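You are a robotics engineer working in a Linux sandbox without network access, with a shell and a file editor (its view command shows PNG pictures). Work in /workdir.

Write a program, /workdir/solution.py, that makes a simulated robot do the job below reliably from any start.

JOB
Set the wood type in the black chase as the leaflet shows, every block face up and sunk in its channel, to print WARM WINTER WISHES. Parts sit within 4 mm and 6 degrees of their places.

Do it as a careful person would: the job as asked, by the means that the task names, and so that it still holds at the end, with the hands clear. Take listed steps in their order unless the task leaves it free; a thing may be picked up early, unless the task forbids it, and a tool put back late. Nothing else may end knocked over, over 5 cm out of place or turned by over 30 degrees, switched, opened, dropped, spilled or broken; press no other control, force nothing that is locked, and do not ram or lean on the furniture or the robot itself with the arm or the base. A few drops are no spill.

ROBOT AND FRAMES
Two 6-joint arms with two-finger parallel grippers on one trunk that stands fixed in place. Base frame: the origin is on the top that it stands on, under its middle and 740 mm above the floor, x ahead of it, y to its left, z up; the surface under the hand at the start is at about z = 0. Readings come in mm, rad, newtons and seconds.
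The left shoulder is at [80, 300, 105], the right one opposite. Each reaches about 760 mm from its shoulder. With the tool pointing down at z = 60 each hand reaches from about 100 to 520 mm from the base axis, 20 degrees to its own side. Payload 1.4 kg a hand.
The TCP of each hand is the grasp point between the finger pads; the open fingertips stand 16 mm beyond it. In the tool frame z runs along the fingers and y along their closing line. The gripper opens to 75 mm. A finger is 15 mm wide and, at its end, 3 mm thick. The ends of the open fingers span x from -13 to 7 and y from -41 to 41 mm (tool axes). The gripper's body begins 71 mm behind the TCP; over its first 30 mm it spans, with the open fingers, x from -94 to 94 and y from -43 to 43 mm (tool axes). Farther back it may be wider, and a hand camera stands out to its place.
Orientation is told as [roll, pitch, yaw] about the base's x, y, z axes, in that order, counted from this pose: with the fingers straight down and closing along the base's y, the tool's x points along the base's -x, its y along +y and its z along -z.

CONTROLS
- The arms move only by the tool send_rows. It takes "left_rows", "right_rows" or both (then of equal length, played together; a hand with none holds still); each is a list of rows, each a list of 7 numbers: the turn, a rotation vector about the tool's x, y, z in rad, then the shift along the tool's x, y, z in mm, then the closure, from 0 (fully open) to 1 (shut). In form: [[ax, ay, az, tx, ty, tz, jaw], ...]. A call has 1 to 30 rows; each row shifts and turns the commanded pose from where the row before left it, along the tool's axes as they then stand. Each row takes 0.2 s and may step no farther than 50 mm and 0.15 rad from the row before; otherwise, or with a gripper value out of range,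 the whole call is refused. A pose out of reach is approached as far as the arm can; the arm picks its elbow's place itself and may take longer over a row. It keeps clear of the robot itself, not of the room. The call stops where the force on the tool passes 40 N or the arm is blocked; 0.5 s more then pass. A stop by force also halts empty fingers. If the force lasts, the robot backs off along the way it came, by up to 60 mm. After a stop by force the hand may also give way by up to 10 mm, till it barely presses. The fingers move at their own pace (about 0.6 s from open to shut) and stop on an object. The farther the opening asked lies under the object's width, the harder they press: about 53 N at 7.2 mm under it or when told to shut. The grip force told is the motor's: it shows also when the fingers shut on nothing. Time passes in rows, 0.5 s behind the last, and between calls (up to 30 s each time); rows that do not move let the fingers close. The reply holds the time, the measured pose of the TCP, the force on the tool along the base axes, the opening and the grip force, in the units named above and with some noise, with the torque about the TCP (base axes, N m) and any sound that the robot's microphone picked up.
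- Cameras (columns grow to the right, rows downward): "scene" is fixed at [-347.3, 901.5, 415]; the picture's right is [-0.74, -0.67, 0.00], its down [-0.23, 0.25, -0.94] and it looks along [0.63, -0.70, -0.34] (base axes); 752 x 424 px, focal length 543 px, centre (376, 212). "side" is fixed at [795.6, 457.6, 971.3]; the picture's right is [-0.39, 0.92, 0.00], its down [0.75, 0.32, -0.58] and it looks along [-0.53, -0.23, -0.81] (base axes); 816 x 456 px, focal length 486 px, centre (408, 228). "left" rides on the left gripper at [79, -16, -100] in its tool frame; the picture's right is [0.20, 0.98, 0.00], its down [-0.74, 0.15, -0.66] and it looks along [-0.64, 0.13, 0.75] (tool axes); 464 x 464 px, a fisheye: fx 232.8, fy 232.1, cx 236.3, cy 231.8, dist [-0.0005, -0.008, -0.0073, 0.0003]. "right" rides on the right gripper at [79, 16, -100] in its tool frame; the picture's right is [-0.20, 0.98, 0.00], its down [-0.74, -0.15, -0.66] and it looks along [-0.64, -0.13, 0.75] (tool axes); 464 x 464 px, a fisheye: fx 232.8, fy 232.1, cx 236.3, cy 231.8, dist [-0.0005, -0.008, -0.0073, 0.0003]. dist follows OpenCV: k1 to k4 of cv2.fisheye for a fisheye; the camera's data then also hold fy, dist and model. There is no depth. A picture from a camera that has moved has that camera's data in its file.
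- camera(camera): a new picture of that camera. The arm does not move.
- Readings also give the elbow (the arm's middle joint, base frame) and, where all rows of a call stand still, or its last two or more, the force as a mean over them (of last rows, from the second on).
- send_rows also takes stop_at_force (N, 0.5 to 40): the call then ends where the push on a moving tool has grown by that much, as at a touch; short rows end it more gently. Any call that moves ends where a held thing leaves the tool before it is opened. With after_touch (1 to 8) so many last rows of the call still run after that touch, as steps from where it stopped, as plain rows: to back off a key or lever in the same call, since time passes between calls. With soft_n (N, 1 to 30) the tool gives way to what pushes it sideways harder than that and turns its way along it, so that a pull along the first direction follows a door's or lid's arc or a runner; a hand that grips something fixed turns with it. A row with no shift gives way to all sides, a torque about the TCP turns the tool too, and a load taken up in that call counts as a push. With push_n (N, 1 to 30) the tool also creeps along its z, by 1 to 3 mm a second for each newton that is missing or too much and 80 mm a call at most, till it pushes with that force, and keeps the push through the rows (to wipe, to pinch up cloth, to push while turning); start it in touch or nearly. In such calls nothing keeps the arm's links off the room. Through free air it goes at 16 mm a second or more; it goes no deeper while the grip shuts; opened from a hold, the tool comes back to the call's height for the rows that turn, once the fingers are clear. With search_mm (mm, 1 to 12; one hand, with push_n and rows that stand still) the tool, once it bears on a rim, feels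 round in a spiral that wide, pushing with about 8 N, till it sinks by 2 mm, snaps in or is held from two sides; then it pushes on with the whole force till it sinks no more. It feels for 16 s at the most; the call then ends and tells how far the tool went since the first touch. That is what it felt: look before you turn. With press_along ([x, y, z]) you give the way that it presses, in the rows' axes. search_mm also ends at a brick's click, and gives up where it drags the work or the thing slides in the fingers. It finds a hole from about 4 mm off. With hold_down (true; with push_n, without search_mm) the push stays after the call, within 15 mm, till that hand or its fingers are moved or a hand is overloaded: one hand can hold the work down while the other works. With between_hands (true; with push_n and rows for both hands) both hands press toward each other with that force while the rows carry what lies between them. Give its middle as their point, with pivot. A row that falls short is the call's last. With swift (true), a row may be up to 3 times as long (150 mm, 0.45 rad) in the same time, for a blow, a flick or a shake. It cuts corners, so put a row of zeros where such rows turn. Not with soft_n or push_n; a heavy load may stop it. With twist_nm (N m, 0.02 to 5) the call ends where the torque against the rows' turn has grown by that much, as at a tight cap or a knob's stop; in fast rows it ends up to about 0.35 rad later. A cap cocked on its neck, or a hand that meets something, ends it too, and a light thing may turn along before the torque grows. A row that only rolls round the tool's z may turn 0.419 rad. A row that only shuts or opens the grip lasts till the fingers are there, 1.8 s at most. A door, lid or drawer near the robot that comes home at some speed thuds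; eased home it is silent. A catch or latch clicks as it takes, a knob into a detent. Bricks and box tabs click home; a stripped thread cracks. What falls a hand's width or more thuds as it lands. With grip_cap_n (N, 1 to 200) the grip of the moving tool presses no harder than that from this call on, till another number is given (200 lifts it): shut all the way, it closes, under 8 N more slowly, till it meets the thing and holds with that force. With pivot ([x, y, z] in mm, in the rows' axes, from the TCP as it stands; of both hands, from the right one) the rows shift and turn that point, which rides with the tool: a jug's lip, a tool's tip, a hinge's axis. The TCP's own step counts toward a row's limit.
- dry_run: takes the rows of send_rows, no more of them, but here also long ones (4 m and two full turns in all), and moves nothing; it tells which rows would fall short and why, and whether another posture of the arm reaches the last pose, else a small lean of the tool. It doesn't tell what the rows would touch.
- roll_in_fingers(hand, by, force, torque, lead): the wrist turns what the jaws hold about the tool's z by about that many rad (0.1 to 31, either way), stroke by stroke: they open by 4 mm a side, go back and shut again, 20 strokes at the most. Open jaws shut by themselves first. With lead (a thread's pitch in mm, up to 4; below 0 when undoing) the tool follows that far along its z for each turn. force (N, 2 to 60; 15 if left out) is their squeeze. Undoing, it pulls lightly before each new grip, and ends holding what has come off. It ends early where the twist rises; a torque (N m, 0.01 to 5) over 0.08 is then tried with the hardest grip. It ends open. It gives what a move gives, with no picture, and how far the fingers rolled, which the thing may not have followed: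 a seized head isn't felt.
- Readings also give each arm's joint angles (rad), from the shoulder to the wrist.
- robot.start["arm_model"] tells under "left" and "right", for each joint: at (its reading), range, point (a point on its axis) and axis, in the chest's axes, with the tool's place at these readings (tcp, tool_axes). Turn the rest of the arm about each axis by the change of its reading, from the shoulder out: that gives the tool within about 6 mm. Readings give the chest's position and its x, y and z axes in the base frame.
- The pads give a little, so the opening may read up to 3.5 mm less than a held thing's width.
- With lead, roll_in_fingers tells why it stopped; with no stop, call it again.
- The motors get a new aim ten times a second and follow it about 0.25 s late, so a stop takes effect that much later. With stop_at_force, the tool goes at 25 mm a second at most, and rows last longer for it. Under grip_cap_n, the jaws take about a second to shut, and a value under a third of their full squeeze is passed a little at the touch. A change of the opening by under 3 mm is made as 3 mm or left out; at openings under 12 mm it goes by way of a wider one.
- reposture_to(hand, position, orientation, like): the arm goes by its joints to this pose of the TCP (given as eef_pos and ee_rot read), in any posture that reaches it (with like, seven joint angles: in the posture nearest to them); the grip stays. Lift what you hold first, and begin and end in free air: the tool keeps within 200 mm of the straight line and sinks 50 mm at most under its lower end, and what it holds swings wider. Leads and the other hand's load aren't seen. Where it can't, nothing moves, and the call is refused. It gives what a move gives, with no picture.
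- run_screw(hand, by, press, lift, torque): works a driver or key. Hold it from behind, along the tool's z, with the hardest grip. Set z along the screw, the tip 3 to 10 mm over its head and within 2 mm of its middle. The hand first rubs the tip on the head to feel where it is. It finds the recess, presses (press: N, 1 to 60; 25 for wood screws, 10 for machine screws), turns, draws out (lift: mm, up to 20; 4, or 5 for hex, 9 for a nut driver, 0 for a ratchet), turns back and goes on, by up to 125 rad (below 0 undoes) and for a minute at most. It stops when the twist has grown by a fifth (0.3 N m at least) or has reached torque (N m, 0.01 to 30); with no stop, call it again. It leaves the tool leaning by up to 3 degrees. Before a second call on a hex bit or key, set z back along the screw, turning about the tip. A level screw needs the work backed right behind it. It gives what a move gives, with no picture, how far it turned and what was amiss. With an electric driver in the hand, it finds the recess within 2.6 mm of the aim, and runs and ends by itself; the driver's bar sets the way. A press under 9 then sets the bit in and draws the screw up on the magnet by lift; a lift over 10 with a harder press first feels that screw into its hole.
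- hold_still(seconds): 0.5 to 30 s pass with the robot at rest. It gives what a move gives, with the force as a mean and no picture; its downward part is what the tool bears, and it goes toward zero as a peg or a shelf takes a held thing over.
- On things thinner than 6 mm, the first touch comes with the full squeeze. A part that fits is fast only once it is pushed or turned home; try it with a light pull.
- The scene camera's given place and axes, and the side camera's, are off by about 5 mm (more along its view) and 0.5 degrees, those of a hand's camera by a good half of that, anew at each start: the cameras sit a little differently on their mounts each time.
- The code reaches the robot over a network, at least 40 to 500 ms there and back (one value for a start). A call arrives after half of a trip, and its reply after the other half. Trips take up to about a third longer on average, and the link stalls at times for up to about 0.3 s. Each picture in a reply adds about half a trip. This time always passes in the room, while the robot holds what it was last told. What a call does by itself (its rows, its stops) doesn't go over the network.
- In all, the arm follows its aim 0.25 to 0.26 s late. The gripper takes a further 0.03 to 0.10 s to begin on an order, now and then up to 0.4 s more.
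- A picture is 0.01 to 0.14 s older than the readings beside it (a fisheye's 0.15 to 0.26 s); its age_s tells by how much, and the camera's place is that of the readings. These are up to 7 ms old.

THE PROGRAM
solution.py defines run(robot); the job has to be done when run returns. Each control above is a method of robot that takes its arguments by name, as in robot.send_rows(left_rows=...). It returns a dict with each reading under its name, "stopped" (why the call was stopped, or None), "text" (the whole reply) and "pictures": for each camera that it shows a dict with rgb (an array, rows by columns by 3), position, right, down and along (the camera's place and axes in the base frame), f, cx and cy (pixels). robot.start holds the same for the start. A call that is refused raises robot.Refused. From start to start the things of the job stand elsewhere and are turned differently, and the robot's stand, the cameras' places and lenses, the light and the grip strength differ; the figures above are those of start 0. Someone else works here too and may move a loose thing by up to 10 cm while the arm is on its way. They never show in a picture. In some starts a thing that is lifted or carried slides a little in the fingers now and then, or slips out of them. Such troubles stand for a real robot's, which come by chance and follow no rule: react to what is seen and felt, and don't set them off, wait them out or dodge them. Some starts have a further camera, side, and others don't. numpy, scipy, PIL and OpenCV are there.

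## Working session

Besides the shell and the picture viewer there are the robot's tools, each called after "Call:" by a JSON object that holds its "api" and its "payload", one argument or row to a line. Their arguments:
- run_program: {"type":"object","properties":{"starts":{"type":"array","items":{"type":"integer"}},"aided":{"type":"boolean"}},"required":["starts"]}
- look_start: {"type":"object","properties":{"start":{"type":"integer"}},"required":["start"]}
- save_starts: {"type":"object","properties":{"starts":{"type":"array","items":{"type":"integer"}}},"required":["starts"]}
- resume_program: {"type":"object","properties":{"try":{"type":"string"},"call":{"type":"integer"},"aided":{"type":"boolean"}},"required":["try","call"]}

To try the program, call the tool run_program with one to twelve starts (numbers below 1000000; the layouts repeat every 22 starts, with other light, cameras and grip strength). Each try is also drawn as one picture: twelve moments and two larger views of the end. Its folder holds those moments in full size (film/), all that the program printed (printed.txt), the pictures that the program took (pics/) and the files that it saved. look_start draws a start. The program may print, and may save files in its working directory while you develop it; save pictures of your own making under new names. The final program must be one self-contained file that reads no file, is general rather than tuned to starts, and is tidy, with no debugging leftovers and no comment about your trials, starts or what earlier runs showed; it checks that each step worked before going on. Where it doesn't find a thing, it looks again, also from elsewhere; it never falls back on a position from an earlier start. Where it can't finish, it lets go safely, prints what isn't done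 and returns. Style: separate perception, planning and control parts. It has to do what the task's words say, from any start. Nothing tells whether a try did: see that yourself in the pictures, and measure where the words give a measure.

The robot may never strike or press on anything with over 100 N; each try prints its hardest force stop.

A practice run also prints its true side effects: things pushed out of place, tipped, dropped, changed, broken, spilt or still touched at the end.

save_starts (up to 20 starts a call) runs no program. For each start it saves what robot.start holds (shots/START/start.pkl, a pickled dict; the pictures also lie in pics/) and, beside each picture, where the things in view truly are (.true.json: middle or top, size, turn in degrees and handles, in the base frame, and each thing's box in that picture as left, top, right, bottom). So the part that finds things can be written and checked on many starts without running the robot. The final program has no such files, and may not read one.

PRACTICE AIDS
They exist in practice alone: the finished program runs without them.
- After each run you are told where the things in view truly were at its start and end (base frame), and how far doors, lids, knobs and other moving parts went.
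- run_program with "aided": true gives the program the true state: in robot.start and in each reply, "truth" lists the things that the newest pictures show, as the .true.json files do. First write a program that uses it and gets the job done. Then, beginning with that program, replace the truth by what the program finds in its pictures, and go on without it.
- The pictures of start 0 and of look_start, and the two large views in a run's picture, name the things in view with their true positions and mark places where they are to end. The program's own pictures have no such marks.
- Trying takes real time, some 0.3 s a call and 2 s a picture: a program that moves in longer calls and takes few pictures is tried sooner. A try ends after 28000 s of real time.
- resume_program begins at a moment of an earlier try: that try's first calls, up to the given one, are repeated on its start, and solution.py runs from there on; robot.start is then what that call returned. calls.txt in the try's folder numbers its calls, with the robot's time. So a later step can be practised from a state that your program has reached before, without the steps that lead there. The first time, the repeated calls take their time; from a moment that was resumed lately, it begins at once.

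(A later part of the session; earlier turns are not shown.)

```bash
cd /workdir; ls; wc -l src/*.py; cat src/a*.py src/b*.py src/c*.py
```

```text
dev
pics
runs
shots
solution.py
src
start0
view
    15 src/a_head.py
    23 src/b_facts.py
    36 src/b_glyphs.py
    30 src/b_glyphs_tail.py
   130 src/c_geometry.py
   204 src/d_fit.py
   112 src/e_edges.py
   100 src/f_calib.py
   265 src/g_search.py
   228 src/h_bench.py
   382 src/i_plan.py
   149 src/j_control.py
   428 src/k_job.py
  2102 total
"""Set WARM WINTER WISHES in wood type, with two soft-jointed arms and their hand cameras.

The parts, in order: the job's facts, geometry, perception, planning, control, the job itself.
Lengths are in mm, angles in rad; poses are 4 x 4 matrices in the base frame unless told otherwise.
"""
from collections import Counter
from dataclasses import dataclass, field, replace
from itertools import product

import cv2
import numpy as np
from numpy.linalg import inv, norm
from scipy.spatial import cKDTree
from scipy.spatial.transform import Rotation

# ======================================================================================
# The job's facts
# ======================================================================================

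TYPE_HEIGHT, RELIEF = 23.0, 2.5  # of a block, and of the face that stands on its body
LINE_DEPTH, BORDER_DEPTH, CHANNEL_PLAY = 34.0, 17.0, 1.5
DIAMOND_PITCH = 17.0

# The chase's frame: origin in the middle of its top, the red mark toward -x.
CHASE_TOP, CHANNEL_DEPTH = 15.7, 12.0
CHASE_OUTSIDE, CHASE_INSIDE = (126.75, 111.6), (111.75, 96.6)  # half sizes
RAILS = ((17.75, 37.75), (73.25, 93.25))  # x from and to, on either side of the middle
RED_MARK = (-124.4, -114.0, 35.5)  # x from and to, half its length

# The leaflet's steps. Each fills channels: x, half length, and the type from -y to +y, so that it reads in mirror.
STEPS = (((102.5, 96.6, "="), (-102.5, 96.6, "=")),
         ((55.5, 96.6, "*WARM*"),),
         ((0.0, 91.1, "WINTER"),),
         ((-55.5, 84.8, "WISHES"),))

TABLE_GREY, SHADED_WOOD, PALE_WOOD = (0.45, 0.46, 0.47), (0.36, 0.28, 0.17), (0.86, 0.77, 0.62)
BLACK, RED, GREEN = (0.29, 0.27, 0.26), (0.7, 0.3, 0.3), (0.28, 0.45, 0.33)

# The type as seen from above: width, ink, and the outlines of the face as x, y, x, y, ...
TYPE_CASE = {
    "=": (190, GREEN, [np.add(((-7.20, 0), (0, 6.40), (7.20, 0), (0, -6.40)), (17.00 * k, 0)) for k in range(-5, 6)]),
    "*": (22, RED, [(0, 15.4, 2.6, 3.5, 10, 0, 2.6, -3.5, 0, -15.4, -2.6, -3.5, -10, 0, -2.6, 3.5)]),
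    "A": (30, BLACK, [(-6.3, 15.5, 6.3, 15.5, 12.4, -9.5, 13.9, -9.5, 13.9, -15.5, 1.4, -15.5, 1.4, -9.5, 3.4, -9.5,
          2.8, -6, -2.2, -6, -2.6, -9.5, -0.6, -9.5, -0.6, -15.5, -13.9, -15.5, -13.9, -9.5, -12.6, -9.5), (0.5, 7,
          2.1, -1.5, -1.2, -1.5)]),
    "E": (26, BLACK, [(-12.2, 15.5, 12.2, 15.5, 12.2, 9.5, 10.2, 9.5, 10.2, -9.5, 12.2, -9.5, 12.2, -15.5, -12.2,
          -15.5, -12.2, -2.6, -4.4, -2.6, -4, -8.5, 0.2, -8.5, 0.2, -2.4, -3, -2, -3, 2.8, 0.2, 3.2, 0.2, 8.5, -4,
          8.5, -4.4, 3.6, -12.2, 3.6)]),
    "H": (31, BLACK, [(2.5, 2.7, 2.5, 9.5, 0.7, 9.5, 0.7, 15.5, 14.6, 15.5, 14.6, 9.5, 12.6, 9.5, 12.6, -9.5, 14.6,
          -9.5, 14.6, -15.5, 0.7, -15.5, 0.7, -9.5, 2.5, -9.5, 2.5, -3.2, -2.5, -3.2, -2.5, -9.5, -0.7, -9.5, -0.7,
          -15.5, -14.6, -15.5, -14.6, -9.5, -12.6, -9.5, -12.6, 9.5, -14.6, 9.5, -14.6, 15.5, -0.7, 15.5, -0.7, 9.5,
          -2.5, 9.5, -2.5, 2.7)]),
    "I": (16, BLACK, [(7.1, 15.5, 7.1, 9.5, 5.2, 9.5, 5.2, -9.5, 7.1, -9.5, 7.1, -15.5, -7.1, -15.5, -7.1, -9.5, -5.2,
          -9.5, -5.2, 9.5, -7.1, 9.5, -7.1, 15.5)]),
    "M": (41, BLACK, [(-19.8, 15.5, -4.6, 15.5, -0.3, 4.5, 3.8, 15.5, 19.8, 15.5, 19.8, 9.5, 18, 9.5, 18, -9.5, 19.8,
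          -9.5, 19.8, -15.5, 8.2, -15.5, 8.2, -9.5, 9.8, -9.5, 9.5, 4, 3.2, -15.5, -1.7, -15.5, -7.8, 4, -8, -9.5,
          -6.4, -9.5, -6.4, -15.5, -19.8, -15.5, -19.8, -9.5, -18, -9.5, -18, 9.5, -19.8, 9.5)]),
    "N": (34, BLACK, [(-16.2, 15.5, -4.6, 15.5, -4.6, 9.5, -6.2, 9.5, -6.2, 0.5, 3.4, 15.5, 16.2, 15.5, 16.2, 9.5,
          14.3, 9.5, 14.3, -9.5, 16.2, -9.5, 16.2, -15.5, 4.6, -15.5, 4.6, -9.5, 6.2, -9.5, 6.2, 1.5, -4.4, -15.5,
          -14.4, -15.5, -14.4, 9.5, -16.2, 9.5)]),
    "R": (29, BLACK, [(13.8, 15.5, 13.8, 9.5, 12, 9.5, 12, -9.5, 13.8, -9.5, 13.8, -15.5, -0.2, -15.5, -0.2, -9.5,
          1.6, -9.5, 1.6, -3, -0.8, -3, -2, -4.8, -2, -15.5, -13.8, -15.5, -13.8, -9.5, -12, -9.5, -11.3, -3.5, -8.8,
          -1, -11.2, 2, -12, 6, -11.4, 10, -9.4, 13.2, -6, 15, -3, 15.5), (1.6, 8.6, 1.6, 2.6, -1, 2.8, -2, 4.5, -2,
          7, -1, 8.4)]),
    "S": (25, BLACK, [(-10.5, 13.5, -5.4, 15.1, 1, 15.5, 6.2, 14.4, 9.3, 12.3, 11.5, 8, 11.6, 3.3, 10, 0.4, 8, -1.6,
          0.6, -5.6, -0.4, -7, 1.6, -7.5, 3.3, -5.6, 9.9, -6.1, 9.9, -13.1, 4.4, -15.1, -1, -15.4, -6.7, -14.1, -10.2,
          -10.6, -11.1, -6.6, -11, -3.4, -10, -0.5, -7.4, 2.2, -0.6, 5.8, 0.3, 7.4, -1.4, 7.9, -3.3, 5.7, -10.5,
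          6.4)]),
    "T": (29, BLACK, [(13.5, 15.5, 13.5, 5.8, 7.4, 5.8, 7.1, 9, 5.1, 9, 5.1, -9.5, 7.3, -9.5, 7.3, -15.5, -7.3, -15.5,
          -7.3, -9.5, -5.1, -9.5, -5.1, 9, -7.1, 9, -7.4, 5.8, -13.5, 5.8, -13.5, 15.5)]),
    "W": (44, BLACK, [(5, 15.5, 8, -1, 9.6, 9.5, 8.6, 9.5, 8.6, 15.5, 21.3, 15.5, 21.3, 9.5, 19.6, 9.5, 14.1, -15.5,
          3.7, -15.5, 0, 1.5, -3.7, -15.5, -14.1, -15.5, -19.6, 9.5, -21.3, 9.5, -21.3, 15.5, -8.6, 15.5, -8.6, 9.5,
          -9.6, 9.5, -8, -1, -5, 15.5)]),
}
EITHER_WAY_UP = "=*I"
NEARLY_EITHER_WAY_UP = "HNS"

# A leaflet's frame: origin in the middle of its foot, facing -x.
LEAFLET_HALF_WIDTH, LEAFLET_LENGTH, LEAFLET_LEAN, LEAFLET_FOOTING = 210.0, 305.0, 0.51, 190.0

# The bench in the chase's frame: the stretch that belongs to this job, and what stands at the next workplace.
WORKPLACE = ((-345.0, 345.0), (-570.0, 520.0))
NEXT_LEAFLET = (52.0, 698.0)
NEXT_THINGS = (((110, 275), (458, 570), 32), ((120, 265), (472, 556), 115), ((90, 220), (620, 830), 50))  # x, y, height

MAST = (((-48, 48), (-48, 48), (0, 70)), ((-30, 30), (-30, 30), (0, 900)))  # in the base frame

OTHER = {"left": "right", "right": "left"}

# The hand, in the tool's frame. A finger's points: x, distance out from its pad, z.
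FINGER_BACK = ((8.0, 1.9, 12), (7.9, 4.9, -4), (8.1, 6.6, -14), (8.1, 19.1, -44))
FINGER_HEEL = ((-6.45, -0.7, 9), (-14.7, -0.7, 0), (-41.6, 1.1, -30))
FINGER_REST = ((7.5, 0, 16), (7.5, 1.5, 16), (-1, 0, 16), (-1, 1.5, 16), (8, 0, -20), (8, 25, -54), (8, 25, -66),
               (8, 0, -66), (-70, 1, -62), (-70, 25, -62))
FULL_OPENING = 75.0
PINCH = np.array([1.0, 0.0, 11.0])  # the middle of the pads' hold on a block

# Balls that fill the left arm, as x, y, z, radius: upper arm, forearm, wrist (each in its joint's frame), and hand.
LINK_BALLS = {1: [(0, 0, z, 42) for z in (0, 53, 106, 159, 212, 264)],
              2: [(-60, 0, z, 42) for z in (40, 90, 140, 190, 245)],
              4: [(0, 0, -35, 38), (0, 0, 0, 38), (0, 0, 40, 38)]}
HAND_BALLS = ([(x, y, -82, 27) for x in (-68, -40, -11) for y in (-36, 0, 36)]
              + [(79, -16, -100, 25), (48, -8, -110, 20), (15, 0, -110, 22)])


# ======================================================================================
# Geometry
# ======================================================================================

X, Y, Z = 0, 1, 2


def shift(x=0.0, y=0.0, z=0.0):
    """Translation; arrays of values give an array of poses."""
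    offset = np.stack(np.broadcast_arrays(x, y, z), -1)
    pose = np.tile(np.eye(4), offset.shape[:-1] + (1, 1))
    pose[..., :3, 3] = offset
    return pose


def turn(axis, angle):
    """Rotation about a coordinate axis; an array of angles gives an array of poses."""
    pose = np.tile(np.eye(4), np.shape(angle) + (1, 1))
    i, j = (axis + 1) % 3, (axis + 2) % 3
    pose[..., i, i] = pose[..., j, j] = np.cos(angle)
    pose[..., j, i] = np.sin(angle)
    pose[..., i, j] = -np.sin(angle)
    return pose


def to_pose(step):
    """The pose of a step, which is a shift followed by a rotation vector."""
    pose = shift(*step[:3])
    pose[:3, :3] = Rotation.from_rotvec(step[3:]).as_matrix()
    return pose


def to_step(pose):
    return np.r_[pose[:3, 3], Rotation.from_matrix(pose[:3, :3]).as_rotvec()]


def carry(pose, points):
    """Points of a frame, told in the frame that its pose is given in."""
    return np.asarray(points) @ np.swapaxes(pose[..., :3, :3], -1, -2) + pose[..., None, :3, 3]


def adjoint(pose):
    """Matrix that tells a small step of a frame as a step of the frame it is given in."""
    rotation = pose[:3, :3]
    return np.block([[rotation, np.cross(pose[:3, 3], rotation.T).T], [np.zeros((3, 3)), rotation]])


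def heading(pose, axis=X):
    return np.arctan2(pose[..., 1, axis], pose[..., 0, axis])


def levelled(pose, height):
    """The upright pose at this height with the same place and heading."""
    return shift(pose[0, 3], pose[1, 3], height) @ turn(Z, heading(pose))


def blend(first, second, part):
    return first @ to_pose(part * to_step(inv(first) @ second))


def box_distance(points, pose, half):
    """Signed distance of points from a box."""
    beyond = np.abs((points - pose[:3, 3]) @ pose[:3, :3]) - half
    return norm(np.maximum(beyond, 0), axis=-1) + np.minimum(beyond.max(-1), 0)


def box_crossing(origins, directions, low, high):
    """Ray parameters at which rays enter and leave boxes that lie along the axes."""
    directions = np.where(np.abs(directions) < 1e-9, 1e-9, directions)
    a, b = (low - origins) / directions, (high - origins) / directions
    return np.minimum(a, b).max(-1), np.maximum(a, b).min(-1)


def spaced(corners, spacing, closed=False):
    """Points along a polyline, its corners among them, no farther apart than the spacing."""
    corners = np.asarray(corners, float)
    ends = np.roll(corners, -1, 0) if closed else corners[1:]
    pieces = [np.linspace(a, b, int(norm(b - a) / spacing) + 1, endpoint=False) for a, b in zip(corners, ends)]
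    return np.vstack(pieces if closed else pieces + [corners[-1:]])


class Chain:
    """Kinematics of one arm. Joints: azimuth, shoulder, elbow, wrist pitch, wrist swing, roll."""

    UPPER, FORE, BEND, WRIST = 264.0, 252.2, 0.2402, 74.1
    SHOULDER_OUT = 20.0
    TOOL = shift(44.0, 0.0, 166.1)
    LOW = np.array([-2.58, -1.536, 0.035, -1.536, -1.536, -2.059])
    HIGH = np.array([2.58, 2.059, 3.054, 1.536, 1.536, 2.059])
    AXES = ((Z, 1), (Y, 1), (Y, 1), (Y, 1), (X, -1), (Z, 1))

    def __init__(self, side):
        self.side = side
        self.root = np.array([60.0, 300.0 * side, 105.0])
        self.links = [shift(*self.root), shift(self.SHOULDER_OUT), shift(z=self.UPPER),
                      shift(-self.FORE * np.sin(self.BEND), 0, self.FORE * np.cos(self.BEND)),
                      shift(z=self.WRIST), np.eye(4)]

    def frames(self, joints):
        """The frame behind each joint, then the tool's."""
        frames = [np.eye(4)]
        for link, (axis, sign), angle in zip(self.links, self.AXES, np.moveaxis(joints, -1, 0)):
            frames.append(frames[-1] @ link @ turn(axis, sign * angle))
        return frames[1:] + [frames[-1] @ self.TOOL]

    def tool(self, joints):
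        return self.frames(joints)[-1]

    def twists(self, joints):
        """Per joint (columns), the step of the base frame that a turn of it gives the tool."""
        axes = [(frame[:3, 3], sign * frame[:3, axis]) for frame, (axis, sign) in zip(self.frames(joints), self.AXES)]
        return np.array([np.r_[np.cross(point, axis), axis] for point, axis in axes]).T

    def joints(self, tool):
        """Joint angles for poses of the tool; NaN where the arm is too short."""
        wrist = (tool @ inv(self.TOOL))[..., :3, 3] - self.root
        azimuth = np.arctan2(wrist[..., 1], wrist[..., 0])
        local = turn(Z, -azimuth) @ tool
        swing = np.arcsin(np.clip(local[..., 1, 2], -1, 1))
        pitch = np.arctan2(local[..., 0, 2], local[..., 2, 2]) % (2 * np.pi)
        roll = heading(turn(X, swing) @ turn(Y, -pitch) @ local)
        out = np.hypot(wrist[..., 0], wrist[..., 1]) - self.SHOULDER_OUT - self.WRIST * np.sin(pitch)
        up = wrist[..., 2] - self.WRIST * np.cos(pitch)
        cosine = (out ** 2 + up ** 2 - self.UPPER ** 2 - self.FORE ** 2) / (2 * self.UPPER * self.FORE)
        elbow = np.where(np.abs(cosine) <= 1, np.arccos(np.clip(cosine, -1, 1)), np.nan)
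        shoulder = np.arctan2(out, up) - np.arctan2(self.FORE * np.sin(elbow), self.UPPER + self.FORE * np.cos(elbow))
        elbow = elbow + self.BEND
        return np.stack([azimuth, shoulder, elbow, pitch - shoulder - elbow, swing, roll], -1)
```

```bash
cd /workdir; cat src/h_bench.py src/i_plan.py
```

```text
# ---- What is known of the bench ----

IN_CHASE = (4, 2, 4, 0.08, 0.08, 0.08)  # leeway for a block that has been set
ASKEW = (6, 6, 6, 0.3, 0.3, 0.2)  # and for one that has fallen
SLIPS_IN_CHASE = ([(along, 0, 0, 0, 0, 0) for along in (4, -4, 8, -8)]
                  + [(0, way * 2, 6, way * 0.3, 0, 0) for way in (1, -1)] + [(0, 0, 6, 0, way * 0.3, 0) for way in (1, -1)]
                  + [(0, 0, 6, 0, way * 0.06, 0) for way in (1, -1)] + [(0, 0, CHANNEL_DEPTH, 0, 0, 0)])


@dataclass(eq=False)
class Thing:
    """The chase or a block, with the sightings of it since it last moved."""
    pose: np.ndarray
    sort: Sort = None
    sure: bool = True  # of its sort
    sightings: list = field(default_factory=list)
    failures: Counter = field(default_factory=Counter)  # of the grips tried on it

    @property
    def box(self):
        return self.pose, self.sort.half


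class Slot:
    """The place of one block in the form. A line is set from its -y end, each block against the one before."""

    def __init__(self, channel, index, before):
        self.x, self.channel_end, line = channel
        widths = [SORTS[name].width for name in line]
        self.sort, self.before, self.closes_line = SORTS[line[index]], before, index == len(line) - 1
        self.packed = sum(widths[:index]) + widths[index] / 2 - self.channel_end
        self.spread = self.packed + (2 * self.channel_end - sum(widths)) * (index + 1) / (len(line) + 1)
        self.name = f"{line[index]} of {line}" if len(line) > 1 else f"{'far' if self.x > 0 else 'near'} border"
        self.block = None

    def pose(self, y=None):
        """In the chase's frame, of the block sunk in its channel."""
        return shift(self.x, self.spread if y is None else y, TYPE_HEIGHT / 2 - CHANNEL_DEPTH) @ turn(Z, -np.pi / 2)

    def holds(self, pose):
        """Whether a block at this pose in the chase's frame is sunk here, face up and the right way round."""
        offset = inv(self.pose()) @ pose
        upright = abs(offset[2, X]) < min(0.14, 3 / self.sort.half[X]) and abs(offset[2, Y]) < 0.14 and offset[2, Z] > 0
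        right_way = offset[0, X] > 0 or self.sort.name in EITHER_WAY_UP + NEARLY_EITHER_WAY_UP
        return upright and right_way and (np.abs(offset[:3, 3]) < (10, 2.8, 3.3)).all()


def slots_of(step):
    slots = []
    for channel in step:
        for index in range(len(channel[2])):
            slots.append(Slot(channel, index, slots[-1] if index else None))
    return slots


def box_between(frame, *spans):
    low, high = np.transpose(spans)
    return frame @ shift(*(low + high) / 2), (high - low) / 2


def leaflet_boxes(pose, doubt):
    half_width = LEAFLET_HALF_WIDTH + doubt
    return [box_between(pose @ turn(Y, LEAFLET_LEAN), (-2 - doubt / 3, 6), (-half_width, half_width), (0, LEAFLET_LENGTH)),
            box_between(pose, (95, LEAFLET_FOOTING), (60 - half_width, half_width - 60), (0, 170))]


STEEP = 0.95  # the greatest slant from which a block is told for sure


def well_seen(cameras, lens, clear, points, slant=STEEP):
    """Per camera pose, whether it shows the surroundings of each point from steeply enough above."""
    rays = points - cameras[..., None, :3, 3]
    inner = cv2.erode(clear, np.ones((31, 31)), borderValue=0)
    steep = norm(rays[..., :2], axis=-1) < -slant * rays[..., Z]
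    return steep & (sample(inner, lens.project(rays @ cameras[..., :3, :3])) > 0.99)


class Bench:
    """The chase, the furniture and the blocks, and which parts of the top still need a look."""

    CELL = 20.0

    def __init__(self, sighting):
        self.chase = Thing(levelled(sighting.pose, CHASE_TOP), sightings=[sighting])
        self.leaflet = None
        self.blocks = []
        self.steps = [slots_of(step) for step in STEPS]
        self.slots = sum(self.steps, [])
        self.furnish()
        steps = [np.arange(low, high, self.CELL) for low, high in WORKPLACE]
        cells = carry(self.chase.pose, np.stack(np.meshgrid(*steps, 0), -1).reshape(-1, 3))
        self.cells = cells[cells[:, X] > 0] * (1, 1, 0) + (0, 0, STENCILS.HEIGHT)
        self.doubt = np.ones(len(self.cells))
        self.bare = np.zeros(len(self.cells), bool)

    def furnish(self):
        floor = levelled(self.chase.pose, 0)
        own = (floor @ shift(CHASE_OUTSIDE[X] + 35), 50) if self.leaflet is None else (self.leaflet, 3)
        self.furniture = (leaflet_boxes(*own) + leaflet_boxes(floor @ shift(*NEXT_LEAFLET) @ turn(Z, np.pi), 12)
                          + [box_between(floor, x, y, (0, height)) for x, y, height in NEXT_THINGS]
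                          + [box_between(np.eye(4), *spans) for spans in MAST])

    @property
    def chase_box(self):
        return self.chase.pose @ shift(z=-CHASE_TOP / 2), np.r_[CHASE_OUTSIDE, CHASE_TOP / 2]

    @property
    def loose(self):
        fast = [slot.block for slot in self.slots]
        return [block for block in self.blocks if block not in fast]

    @property
    def strays(self):
        """The blocks that lie on the chase and are not set."""
        return [block for block in self.loose if self.over_chase(block.pose[:3, 3], 8)]

    def missing(self):
        """The sorts that the form needs and that have not been found."""
        return (Counter(slot.sort for slot in self.slots)
                - Counter(block.sort for block in self.blocks if block.sure))

    def over_chase(self, points, margin=0.0):
        return box_distance(points, self.chase.pose, np.r_[CHASE_OUTSIDE, 1e3]) < margin

    def measure_chase(self, view, held=None):
        """The chase's pose as this picture shows it, or else as it was; what lies in it is moved along."""
        found = sight_chase(view, self.chase.pose, self.blocks) or search_chase(view)
        if found is None:
            return self.chase.pose
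        pose = levelled(found.pose, CHASE_TOP)
        for block in self.blocks:
            if block is not held and self.over_chase(block.pose[:3, 3]):
                block.pose = pose @ inv(self.chase.pose) @ block.pose
        self.chase.pose = pose
        return found.pose

    def measure_in_chase(self, view, block, chase):
        """Bring a block on the chase up to date; chase is its pose in this picture. False if the block is not seen."""
        found = sight_loosely(view, block.sort, chase @ inv(self.chase.pose) @ block.pose, IN_CHASE, SLIPS_IN_CHASE)
        if found:
            block.pose = self.chase.pose @ inv(chase) @ found.pose
        return found is not None

    def study_chase(self, view):
        """Look for missing blocks that lie on the chase or lean on it."""
        def vacant(points):
            gaps = [norm((points - block.pose[:3, 3])[..., :2], axis=-1) for block in self.strays]
            return self.over_chase(points, 25) & (np.min(gaps + [np.full(points.shape[:-1], np.inf)], 0) > 15)

        for sort in self.missing():
            found = [sight_block(view, sort, guess, False, ASKEW) for height in (30, 42)
                     for guess in face_guesses(view, sort, height, vacant)]
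            for sighting in sorted(filter(None, found), key=lambda sighting: sighting.misfit):
                if sighting.misfit < GOOD_FIT and all(norm((sighting.pose - block.pose)[:3, 3]) > 12 for block in self.blocks):
                    self.blocks.append(Thing(sighting.pose, sort))
                    break

    def lose(self, block):
        """The block is not where it was: forget it, and look round there."""
        self.blocks.remove(block)
        self.suspect(block.pose[:3, 3], 130 + block.sort.half[X])

    def suspect(self, place, radius):
        near = norm((self.cells - place)[:, :2], axis=1) < radius
        self.doubt[near], self.bare[near] = 1, False

    def study(self, view, measured=None):
        """Bring the blocks on the table up to date with a picture; one may have been measured in it already."""
        screens = self.furniture + ([(measured.pose, measured.sort.half + 3)] if measured else [])
        plan = Overhead(view, STENCILS.HEIGHT, 2, 1.2 * (view.pose[2, 3] - STENCILS.HEIGHT), screens)
        for block in self.loose:
            if block is not measured and not self.over_chase(block.pose[:3, 3]):
                self.review(block, plan, screens)
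        workplace = box_distance(plan.points, *box_between(self.chase.pose, *WORKPLACE, (-50, 50))) < 0
        wanted = workplace & ~self.over_chase(plan.points, 12) & (plan.points[..., X] > 0)
        for pose, half in self.furniture + [block.box for block in self.blocks if block.sure]:
            wanted &= self.beside(view, plan.points, pose, half)
        for guesses in border_guesses(plan, wanted):
            self.add(plan, *identify(view, guesses))
        for block in self.blocks:
            if block.sort.is_border:
                wanted &= self.beside(view, plan.points, *block.box)
        for guesses in STENCILS.guesses(plan, wanted):
            self.add(plan, *identify(view, guesses))
        self.tick_off(plan)

    @staticmethod
    def beside(view, points, pose, half):
        """Whether the camera's rays through these points miss a box and its surroundings."""
        eye = view.pose[:3, 3]
        return in_sight(view.pose, eye + (points - eye) * (eye[Z] / (eye[Z] - points[..., Z:])), [(pose, half + 5)])

    def review(self, block, plan, screens):
        """Measure a known block anew if the picture shows it well, and forget it if it is gone."""
        view, outline = plan.view, carry(block.pose, block.sort.corners[4:] * (0.6, 1, 1))
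        ray = block.pose[:3, 3] - view.pose[:3, 3]
        if norm(ray[:2]) > -ray[Z] or not (view.shows(outline) & in_sight(view.pose, outline, screens)).all():
            return
        found = sight_block(view, block.sort, block.pose) if block.sure else None
        if found and found.misfit < GOOD_FIT + 0.03:
            if norm((found.pose - block.pose)[:2, 3]) > 8:
                block.sightings = []
            block.pose = levelled(found.pose, TYPE_HEIGHT / 2)
            block.sightings.append(found)
        elif not block.sure:
            self.blocks.remove(block)
        elif sample(np.float32(plan.bare), plan.cells(outline)).sum() > 1.5:
            self.lose(block)

    def add(self, plan, sighting, sure):
        if sighting is None or not plan.on_table(sighting.pose, sighting.sort.half):
            return
        block = Thing(levelled(sighting.pose, TYPE_HEIGHT / 2), sighting.sort, sure, [sighting])
        points = carry(block.pose, spaced(block.sort.half * [(-0.8, 0, 0), (0.8, 0, 0)], 8))
        same = [other for other in self.blocks if box_distance(points, *other.box).min() < 4]
        if not any(other.sure for other in same):
            self.blocks = [other for other in self.blocks if other not in same] + [block]

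    def tick_off(self, plan):
        view, cells = plan.view, plan.cells(self.cells)
        bare = sample(cv2.erode(np.float32(plan.bare), np.ones((9, 9))), cells) > 0.99
        self.doubt[well_seen(view.pose, view.lens, view.clear, self.cells)] *= 0.3
        self.bare = bare | (self.bare & (sample(blur(np.float32(plan.woody), 3), cells) < 0.05))
        self.doubt[bare | self.over_chase(self.cells, 10)] = 0
        for block in self.blocks:
            self.doubt[box_distance(self.cells, *block.box) < 22] = 0 if block.sure else 1.5


# ======================================================================================
# Planning
# ======================================================================================

CARRY_HEIGHT = 40.0  # of the lowest point of the fingers and of what they hold
GRIP_HEIGHT = 10.5  # of the fingertips over the foot of a held block
ENTRY_TILT = {False: 0.13, True: 0.24}  # with which a letter, or a border, enters its channel
WALLS = (1, -1)
OVERREACH = 4.5  # by which a block is pushed beyond where it has to meet another
FINGER_OUTLINE = np.vstack([spaced(line, 6) for line in (
    ((7.5, 1.5, 16),) + FINGER_BACK, ((-1, 1.5, 16),) + FINGER_HEEL,
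    ((7.5, 0, 16), (8, 0, -20)), ((3, 1.5, 16), (-4, 5, -4), (-16, 14, -36)))])


def finger_outline(opening):
    """Points all over the lower parts of both fingers, in the tool's frame."""
    return np.vstack(finger_points(FINGER_OUTLINE, opening))


@dataclass(eq=False)
class Grip:
    """A way to take and hold a block. The poses are the tool's, in the block's frame."""
    approach: np.ndarray  # before the fingers shut; they may have to pull the block straight
    hold: np.ndarray
    width: float
    span: float  # the opening at which the fingers first touch
    cost: float
    sets: bool  # whether the block can go into a channel like this


def grips_for(sort):
    """The plain grips, then the awkward ones for blocks at the edge of reach or next to furniture."""
    def at_height(pose, opening, height):
        return shift(z=height - sort.half[Z] - carry(pose, finger_outline(opening))[:, Z].min()) @ pose

    plain, awkward = [], []
    for crosswise, flip, offset, tilt in product((0,) if sort.is_border else (0, 1), (0, np.pi),
                                                 (0, 25, -25, 50, -50, 70, -70) if sort.is_border else (0,),
                                                 (0, 0.15, -0.15, 0.33, -0.33, 0.5, -0.5, -0.7)):
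        site, tool = turn(Z, flip + crosswise * np.pi / 2) @ shift(offset), turn(Y, np.pi + tilt) @ shift(*-PINCH)
        hold, width = at_height(site @ tool, 0, GRIP_HEIGHT), sort.width if crosswise else sort.depth
        cost = 4 * abs(tilt) + (offset / 40) ** 2 + 0.2 * crosswise
        plain.append(Grip(hold, hold, width, width, cost,
                          not crosswise and abs(tilt) < (0.4 if sort.is_border else 0.2) and abs(offset) < 60))
        for lean, skew in product((0, 0.17, -0.17, 0.33, -0.33), (0,) if sort.is_border else (0, 0.4, -0.4)):
            span = width / np.cos(skew) + 14 * abs(skew) + 10 * abs(lean)
            approach = at_height(site @ turn(Z, skew) @ turn(X, lean) @ tool, span + 12,
                                 max(3.5, GRIP_HEIGHT - abs(lean) * (span + 12) / 2))
            if lean or skew:
                awkward.append(Grip(approach, hold, width, span, cost + 2 + 9 * abs(lean) + 2 * abs(skew), False))
    return plain, awkward


GRIPS = {sort: grips_for(sort) for sort in SORTS.values()}


@dataclass
class Transfer:
    """One pick and place: into a slot, or onto the table for a new grip."""
    block: Thing
    side: str
    grip: Grip
    goal: np.ndarray  # of the block
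    cost: float
    slot: Slot = None
    hold: np.ndarray = None  # as it has turned out, while the block is in the fingers

    @property
    def load(self):
        return None if self.hold is None else (self.block.sort, inv(self.hold))


class Body:
    """The room that an arm takes up."""

    def __init__(self, model):
        self.model = model
        self.hand = np.array(HAND_BALLS, float) * (1, model.chain.side, 1, 1)
        self.links = {joint: np.array(balls, float) for joint, balls in LINK_BALLS.items()}
< truncated lines 310-350 >
...1) > 0.045, (np.clip(1 - slack / 0.35, 0, 1) ** 2).sum(-1), np.inf)


def lowest(tools, load=None):
    """Height of the lowest point of the fingers and the load."""
    points = np.vstack(finger_points([(7.5, 0, 16), (-1, 0, 16)], 50))
    if load:
        points = np.vstack([points, carry(load[1], load[0].corners)])
    return carry(tools, points)[..., Z].min(-1)


def raised(tools, load=None, height=CARRY_HEIGHT):
    return shift(z=np.maximum(height - lowest(tools, load), 0)) @ tools


class Planner:
    """Postures, routes and grips for one arm at a time, while the other rests."""

    MARGIN = 8.0

    def __init__(self, arms, bench):
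        self.arms, self.bench = arms, bench
        self.models = {side: arm.model for side, arm in arms.items()}
        self.bodies = {side: Body(model) for side, model in self.models.items()}
        self.stations = {side: self.upright_postures(side, (85,), (0,)) for side in arms}
        self.lookouts = {side: self.upright_postures(side, (110, 155), (0, 0.4)) for side in arms}
        self.resting = {side: arm.joints for side, arm in arms.items()}  # where each arm waits for the other

    def upright_postures(self, side, heights, leans):
        chain = self.models[side].chain
        azimuth, radius, roll, height, lean = (values.ravel() for values in np.meshgrid(
            np.arange(-1.8, 1.81, 0.2), np.arange(190, 541, 50), np.linspace(-1.8, 1.8, 7), heights, leans))
        tools = (shift(*chain.root[:2]) @ turn(Z, azimuth) @ shift(radius, 0, height) @ turn(Y, np.pi - lean)
                 @ turn(Z, roll) @ shift(Chain.TOOL[0, 3]))
        joints = chain.joints(tools)
        return joints[(strain(joints) < 1.2) & (tools[:, 0, 3] > 20)]

    def clearance(self, side, joints, load=None, other_rests=True):
        """Least distance from anything; the other arm is taken to be at its rest, or else where it is."""
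        other = OTHER[side]
        centres, radii = self.bodies[other].balls(self.resting[other] if other_rests else self.arms[other].joints)
        others = np.vstack([np.c_[centres, radii + 15], self.bodies[other].foot])
        return self.bodies[side].clearance(joints, self.bench.furniture, others, load)

    def posture_cost(self, side, tools):
        """Cost of these poses of the tool; infinite where they are out of reach or touch something."""
        joints = self.models[side].joints(tools)
        cost = strain(joints)
        able = np.isfinite(cost)
        gap = self.clearance(side, joints[able])
        cost[able] += np.where(gap > self.MARGIN / 2, np.clip(1 - gap / 25, 0, 1) * 2, np.inf)
        return cost

    # ---- Routes ----

    def leg(self, side, start, end, load):
        """The straight way in the joints, lifted where it would sag, or None if something is in the way."""
        model = self.models[side]
        path = np.linspace(start, end, int(np.abs(end - start).max() / 0.05) + 2)
        tools = model.tool(path)
        path = model.joints(raised(tools, load, min(CARRY_HEIGHT, *lowest(tools[[0, -1]], load))))
        if not ((path > Chain.LOW) & (path < Chain.HIGH)).all():
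            return None
        gap = self.clearance(side, path, load, False)
        away = np.abs(path[:, None] - path[[0, -1]]).max(-1)
        needed = np.minimum((gap[[0, -1]] - 2 + 20 * away).min(-1), 2 * self.MARGIN)
        return path if (gap >= needed).all() else None

    def route(self, side, start, end, load=None):
        """Joint angles along a free way, or None."""
        def leg(first, second):
            return self.leg(side, first, second, load)

        direct = leg(start, end)
        if direct is not None:
            return direct
        stations = self.stations[side]
        stations = stations[self.clearance(side, stations, load, False) > 2 * self.MARGIN]
        stations = stations[np.argsort(norm(stations - start, axis=1) + norm(stations - end, axis=1))][:150]
        outward, inward = [], []
        for station in stations:
            first, last = leg(start, station), leg(station, end)
            if first is not None and last is not None:
                return np.vstack([first, last])
            outward += [first] if first is not None else []
            inward += [last] if last is not None else []
        for first, last in sorted(product(outward, inward), key=lambda pair: norm(pair[0][-1] - pair[1][0]))[:100]:
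            between = leg(first[-1], last[0])
            if between is not None:
                return np.vstack([first, between, last])
        return None

    def rests(self, side):
        """Postures in which an arm is out of the other's way, the best first."""
        stations, model = self.stations[side], self.models[side]
        gap = self.bodies[side].clearance(stations, self.bench.furniture, self.bodies[OTHER[side]].foot)
        centres, _ = self.bodies[side].balls(stations)
        inward = (-centres[..., Y] * model.chain.side).max(-1)
        reach = norm(model.tool(stations)[:, :2, 3] - model.chain.root[:2], axis=1)
        cost = np.maximum(inward, -280) / 40 + reach / 100 + 0.5 * np.abs(stations[:, [0, 5]]).sum(1)
        return stations[gap > 22][np.argsort(cost[gap > 22])]

    # ---- Where to look from ----

    def prospects(self, side, points, slant=STEEP):
        """The free lookouts of an arm, and which of the points each shows well."""
        model, lookouts = self.models[side], self.lookouts[side]
        lookouts = lookouts[self.clearance(side, lookouts) > 3 * self.MARGIN]
        cameras = model.camera(lookouts)
        seen = well_seen(cameras, model.lens, model.clear_of_hand(FULL_OPENING), points, slant)
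        for camera, row in zip(cameras, seen):
            row[row] = in_sight(camera, points[row], self.bench.furniture)
        return lookouts, seen

    # ---- Grips and transfers ----

    def opening_for(self, block, grip):
        """How far to open the fingers on their way down to a block, or None if there is no room for them."""
        tool = block.pose @ grip.approach
        boxes = [other.box for other in self.bench.blocks
                 if other is not block and box_distance(tool[:3, 3], *other.box) < 90]
        boxes += [] if self.bench.over_chase(block.pose[:3, 3]) else [self.bench.chase_box]
        for spare in (18, 12, 8):
            points = carry(tool, finger_outline(grip.span + spare))
            if all(box_distance(points, *box).min() > 2 for box in boxes):
                return min(grip.span + spare, FULL_OPENING)
        return None

    def site_costs(self, side, tools):
        """Cost of going down to these poses of the tool and up again."""
        return self.posture_cost(side, np.stack([tools, shift(z=CARRY_HEIGHT) @ tools])).max(0)

    def pick_options(self, block):
        """Cost, side and grip of the best ways to take a block."""
        options = []
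        for grips in GRIPS[block.sort]:
            for side in self.models:
                costs = self.site_costs(side, block.pose @ np.array([grip.approach for grip in grips]))
                costs += [grip.cost + 3 * block.failures[side, grip] for grip in grips]
                for i in np.argsort(costs)[:min(30, np.isfinite(costs).sum())]:
                    opening = self.opening_for(block, grips[i])
                    options += [(costs[i] + (18 + grips[i].span - opening) / 10, side, grips[i])] if opening else []
            if any(cost < 4 for cost, _, _ in options):
                break
        return sorted(options, key=lambda option: option[0])

    def entry_costs(self, side, slot, turned, hold):
        """Cost of entering a slot with the block tilted toward either wall."""
        poses = [[entry_pose(slot, turned, wall, 0, slot.spread, foot, ENTRY_TILT[slot.sort.is_border], 0)
                  for foot in (-4, 15)] for wall in WALLS]
        return self.posture_cost(side, self.bench.chase.pose @ np.array(poses) @ hold).max(1)

    def set_options(self, slot):
        """Cost, side, grip and the block's pose of each way to fill a slot."""
        options = []
        turns = (False, True) if slot.sort.name in EITHER_WAY_UP else (False,)
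        for side, grip, turned in product(self.models, GRIPS[slot.sort][0], turns):
            pose = self.bench.chase.pose @ slot.pose() @ turn(Z, np.pi * turned)
            cost = self.site_costs(side, pose @ grip.hold) if grip.sets else np.inf
            if np.isfinite(cost):
                cost += self.entry_costs(side, slot, turned, grip.hold).min() / 2 + grip.cost
                options += [(cost, side, grip, pose)] if np.isfinite(cost) else []
        return sorted(options, key=lambda option: option[0])

    def free_spots(self, block):
        """Poses on the bare table with room round them for this block and the fingers."""
        bench, sort = self.bench, block.sort
        known = bench.bare | (box_distance(bench.cells, *block.box) < 25)
        poses = (shift(*bench.cells[known, :2].T, TYPE_HEIGHT / 2)[:, None] @ turn(Z, np.radians(np.arange(0, 360, 15))))
        poses = poses.reshape(-1, 4, 4)
        spine = carry(poses, spaced(np.outer((-1, 1), (max(sort.half[X] - 15, 1), 0, 0)), 20))
        boxes = [other.box for other in bench.blocks if other is not block] + [bench.chase_box] + bench.furniture
        room = np.min([box_distance(spine, *box).min(-1) for box in boxes], 0) - sort.half[Y]
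        unknown = cKDTree(bench.cells[~known, :2]).query(spine[..., :2])[0].min(-1)
        good = (room > 20) & (unknown > Bench.CELL * 0.7) & (spine[..., X].min(-1) > 60)
        return poses[good], np.clip(1 - room[good] / 45, 0, 1) * 2

    def regrip(self, block, picks, sets):
        """The best transfer to a spot from which the block can be taken for its slot, or None."""
        spots, crowding = self.free_spots(block)
        crowding = crowding + norm((spots - self.bench.chase.pose)[:, :2, 3], axis=1) / 400
        best = None
        for (pick_cost, side, grip), (set_cost, next_side, next_grip, _) in product(picks, sets):
            base = pick_cost + set_cost + 3 + 0.5 * (side != next_side)
            rough = (strain(self.models[side].joints(spots @ grip.hold)) + crowding
                     + strain(self.models[next_side].joints(spots @ next_grip.hold)))
            order = np.argsort(rough)[:300]
            order = order[base + rough[order] < (best.cost if best else np.inf)]
            if len(order):
                costs = (base + crowding[order] + self.site_costs(side, spots[order] @ grip.hold)
                         + self.site_costs(next_side, spots[order] @ next_grip.hold))
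                if costs.min() < (best.cost if best else np.inf):
                    best = Transfer(block, side, grip, spots[order[costs.argmin()]], costs.min())
        return best

    def aside(self, block, picks):
        """The best transfer of a block to a free spot near it, or None."""
        spots, crowding = self.free_spots(block)
        transfers = []
        for pick_cost, side, grip in picks:
            rough = crowding + norm((spots - block.pose)[:, :2, 3], axis=1) / 200
            order = np.argsort(rough + strain(self.models[side].joints(spots @ grip.hold)))[:300]
            costs = pick_cost + rough[order] + self.site_costs(side, spots[order] @ grip.hold)
            if np.isfinite(costs).any():
                transfers.append(Transfer(block, side, grip, spots[order[costs.argmin()]], costs.min()))
        return min(transfers, key=lambda transfer: transfer.cost, default=None)

    def next_transfer(self, slot):
        """The first transfer of the best way to fill a slot with one of the known blocks, or None."""
        sets, transfers, strays = self.set_options(slot), [], self.bench.strays
        if [block.sort for block in strays] not in ([], [slot.sort]):
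            return self.aside(strays[-1], self.pick_options(strays[-1])[:6])
        for block in strays or self.bench.loose:
            if block.sure and block.sort is slot.sort:
                picks = self.pick_options(block)
                direct = [Transfer(block, side, grip, pose, pick_cost + set_cost, slot)
                          for (pick_cost, side, grip), (set_cost, set_side, set_grip, pose) in product(picks, sets)
                          if side == set_side and grip is set_grip]
                if min((transfer.cost for transfer in direct), default=np.inf) > 4:
                    direct.append(self.regrip(block, best_of_each_side(picks), best_of_each_side(sets)))
                transfers += filter(None, direct)
        return min(transfers, key=lambda transfer: transfer.cost, default=None)


def best_of_each_side(options, count=3):
    return [option for side in OTHER for option in [option for option in options if option[1] == side][:count]]


def entry_pose(slot, turned, wall, across, along, foot, tilt, pitch):
    """A block's pose in the chase's frame on its way into a channel.

    It is tilted toward one wall (+1 or -1, along x) and pitched toward the -y end. Its lowest corner lies so far
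    across, toward that wall, from where it is to end, and so high above the chase's top.
    """
    half = slot.sort.half
    return (shift(slot.x + wall * (half[Y] + across), along - half[X], foot) @ turn(X, pitch) @ turn(Y, wall * tilt)
            @ shift(-wall * half[Y], half[X], half[Z]) @ turn(Z, np.pi * turned - np.pi / 2))


def entry_moves(slot, beside):
    """The ways down to the channel, into it and along it, as across, along, foot, tilt, pitch.

    The free stretch of the channel begins at beside. The block dips its lower edge into the channel, slides to the
    wall and straightens along it, so that it finds its way although the arm is less exact than the channel's play.
    A block that fills its channel first feels for the -y end, or for its neighbour there.
    """
    tilt, start, snug = ENTRY_TILT[slot.sort.is_border], beside + slot.sort.half[X] + 4, slot.packed - OVERREACH
    pitch, along = 0.04 * slot.sort.is_border, snug + 1.5 if slot.closes_line else start
    down = [(-3, start, 22, tilt / 2, pitch)] + [(-3, start, foot, tilt, pitch) for foot in (15, 9, 4.5)]
    if slot.sort.is_border:
        dip = [(-3, start, 0, tilt, pitch), (-3, start, -4, tilt, pitch), (-3, start, -4, tilt, pitch),
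               (-3, (start + along) / 2, -4, tilt, pitch), (-3, along, -4, tilt, pitch), (-3, along, -4, tilt, pitch),
               (-3, along, -4, tilt, pitch / 2)]
    else:
        dip = [(-3, (start + along) / 2, 4.5, tilt, 0), (-3, along, 4.5, tilt, 0), (-3, along, 4, tilt, 0),
               (-3, along, 0, tilt, 0)]
    sink = [(across, along, foot, tilt * part, 0) for across, foot, part in (
        (-3, -3.5, 1), (-3, -3.5, 1), (0, -3.7, 1), (3, -3.7, 1), (3, -3.7, 1), (3, -3.7, 0.6), (3, -3.7, 0.3),
        (3, -4, 0), (2.5, -6, 0), (1.5, -8, 0), (0, -9, 0))]
    ends = [slot.spread] if slot.closes_line else [(along + snug) / 2, snug, snug, slot.packed - 1]
    return down, dip + sink, [(0, end, -9, 0, 0) for end in ends]
```

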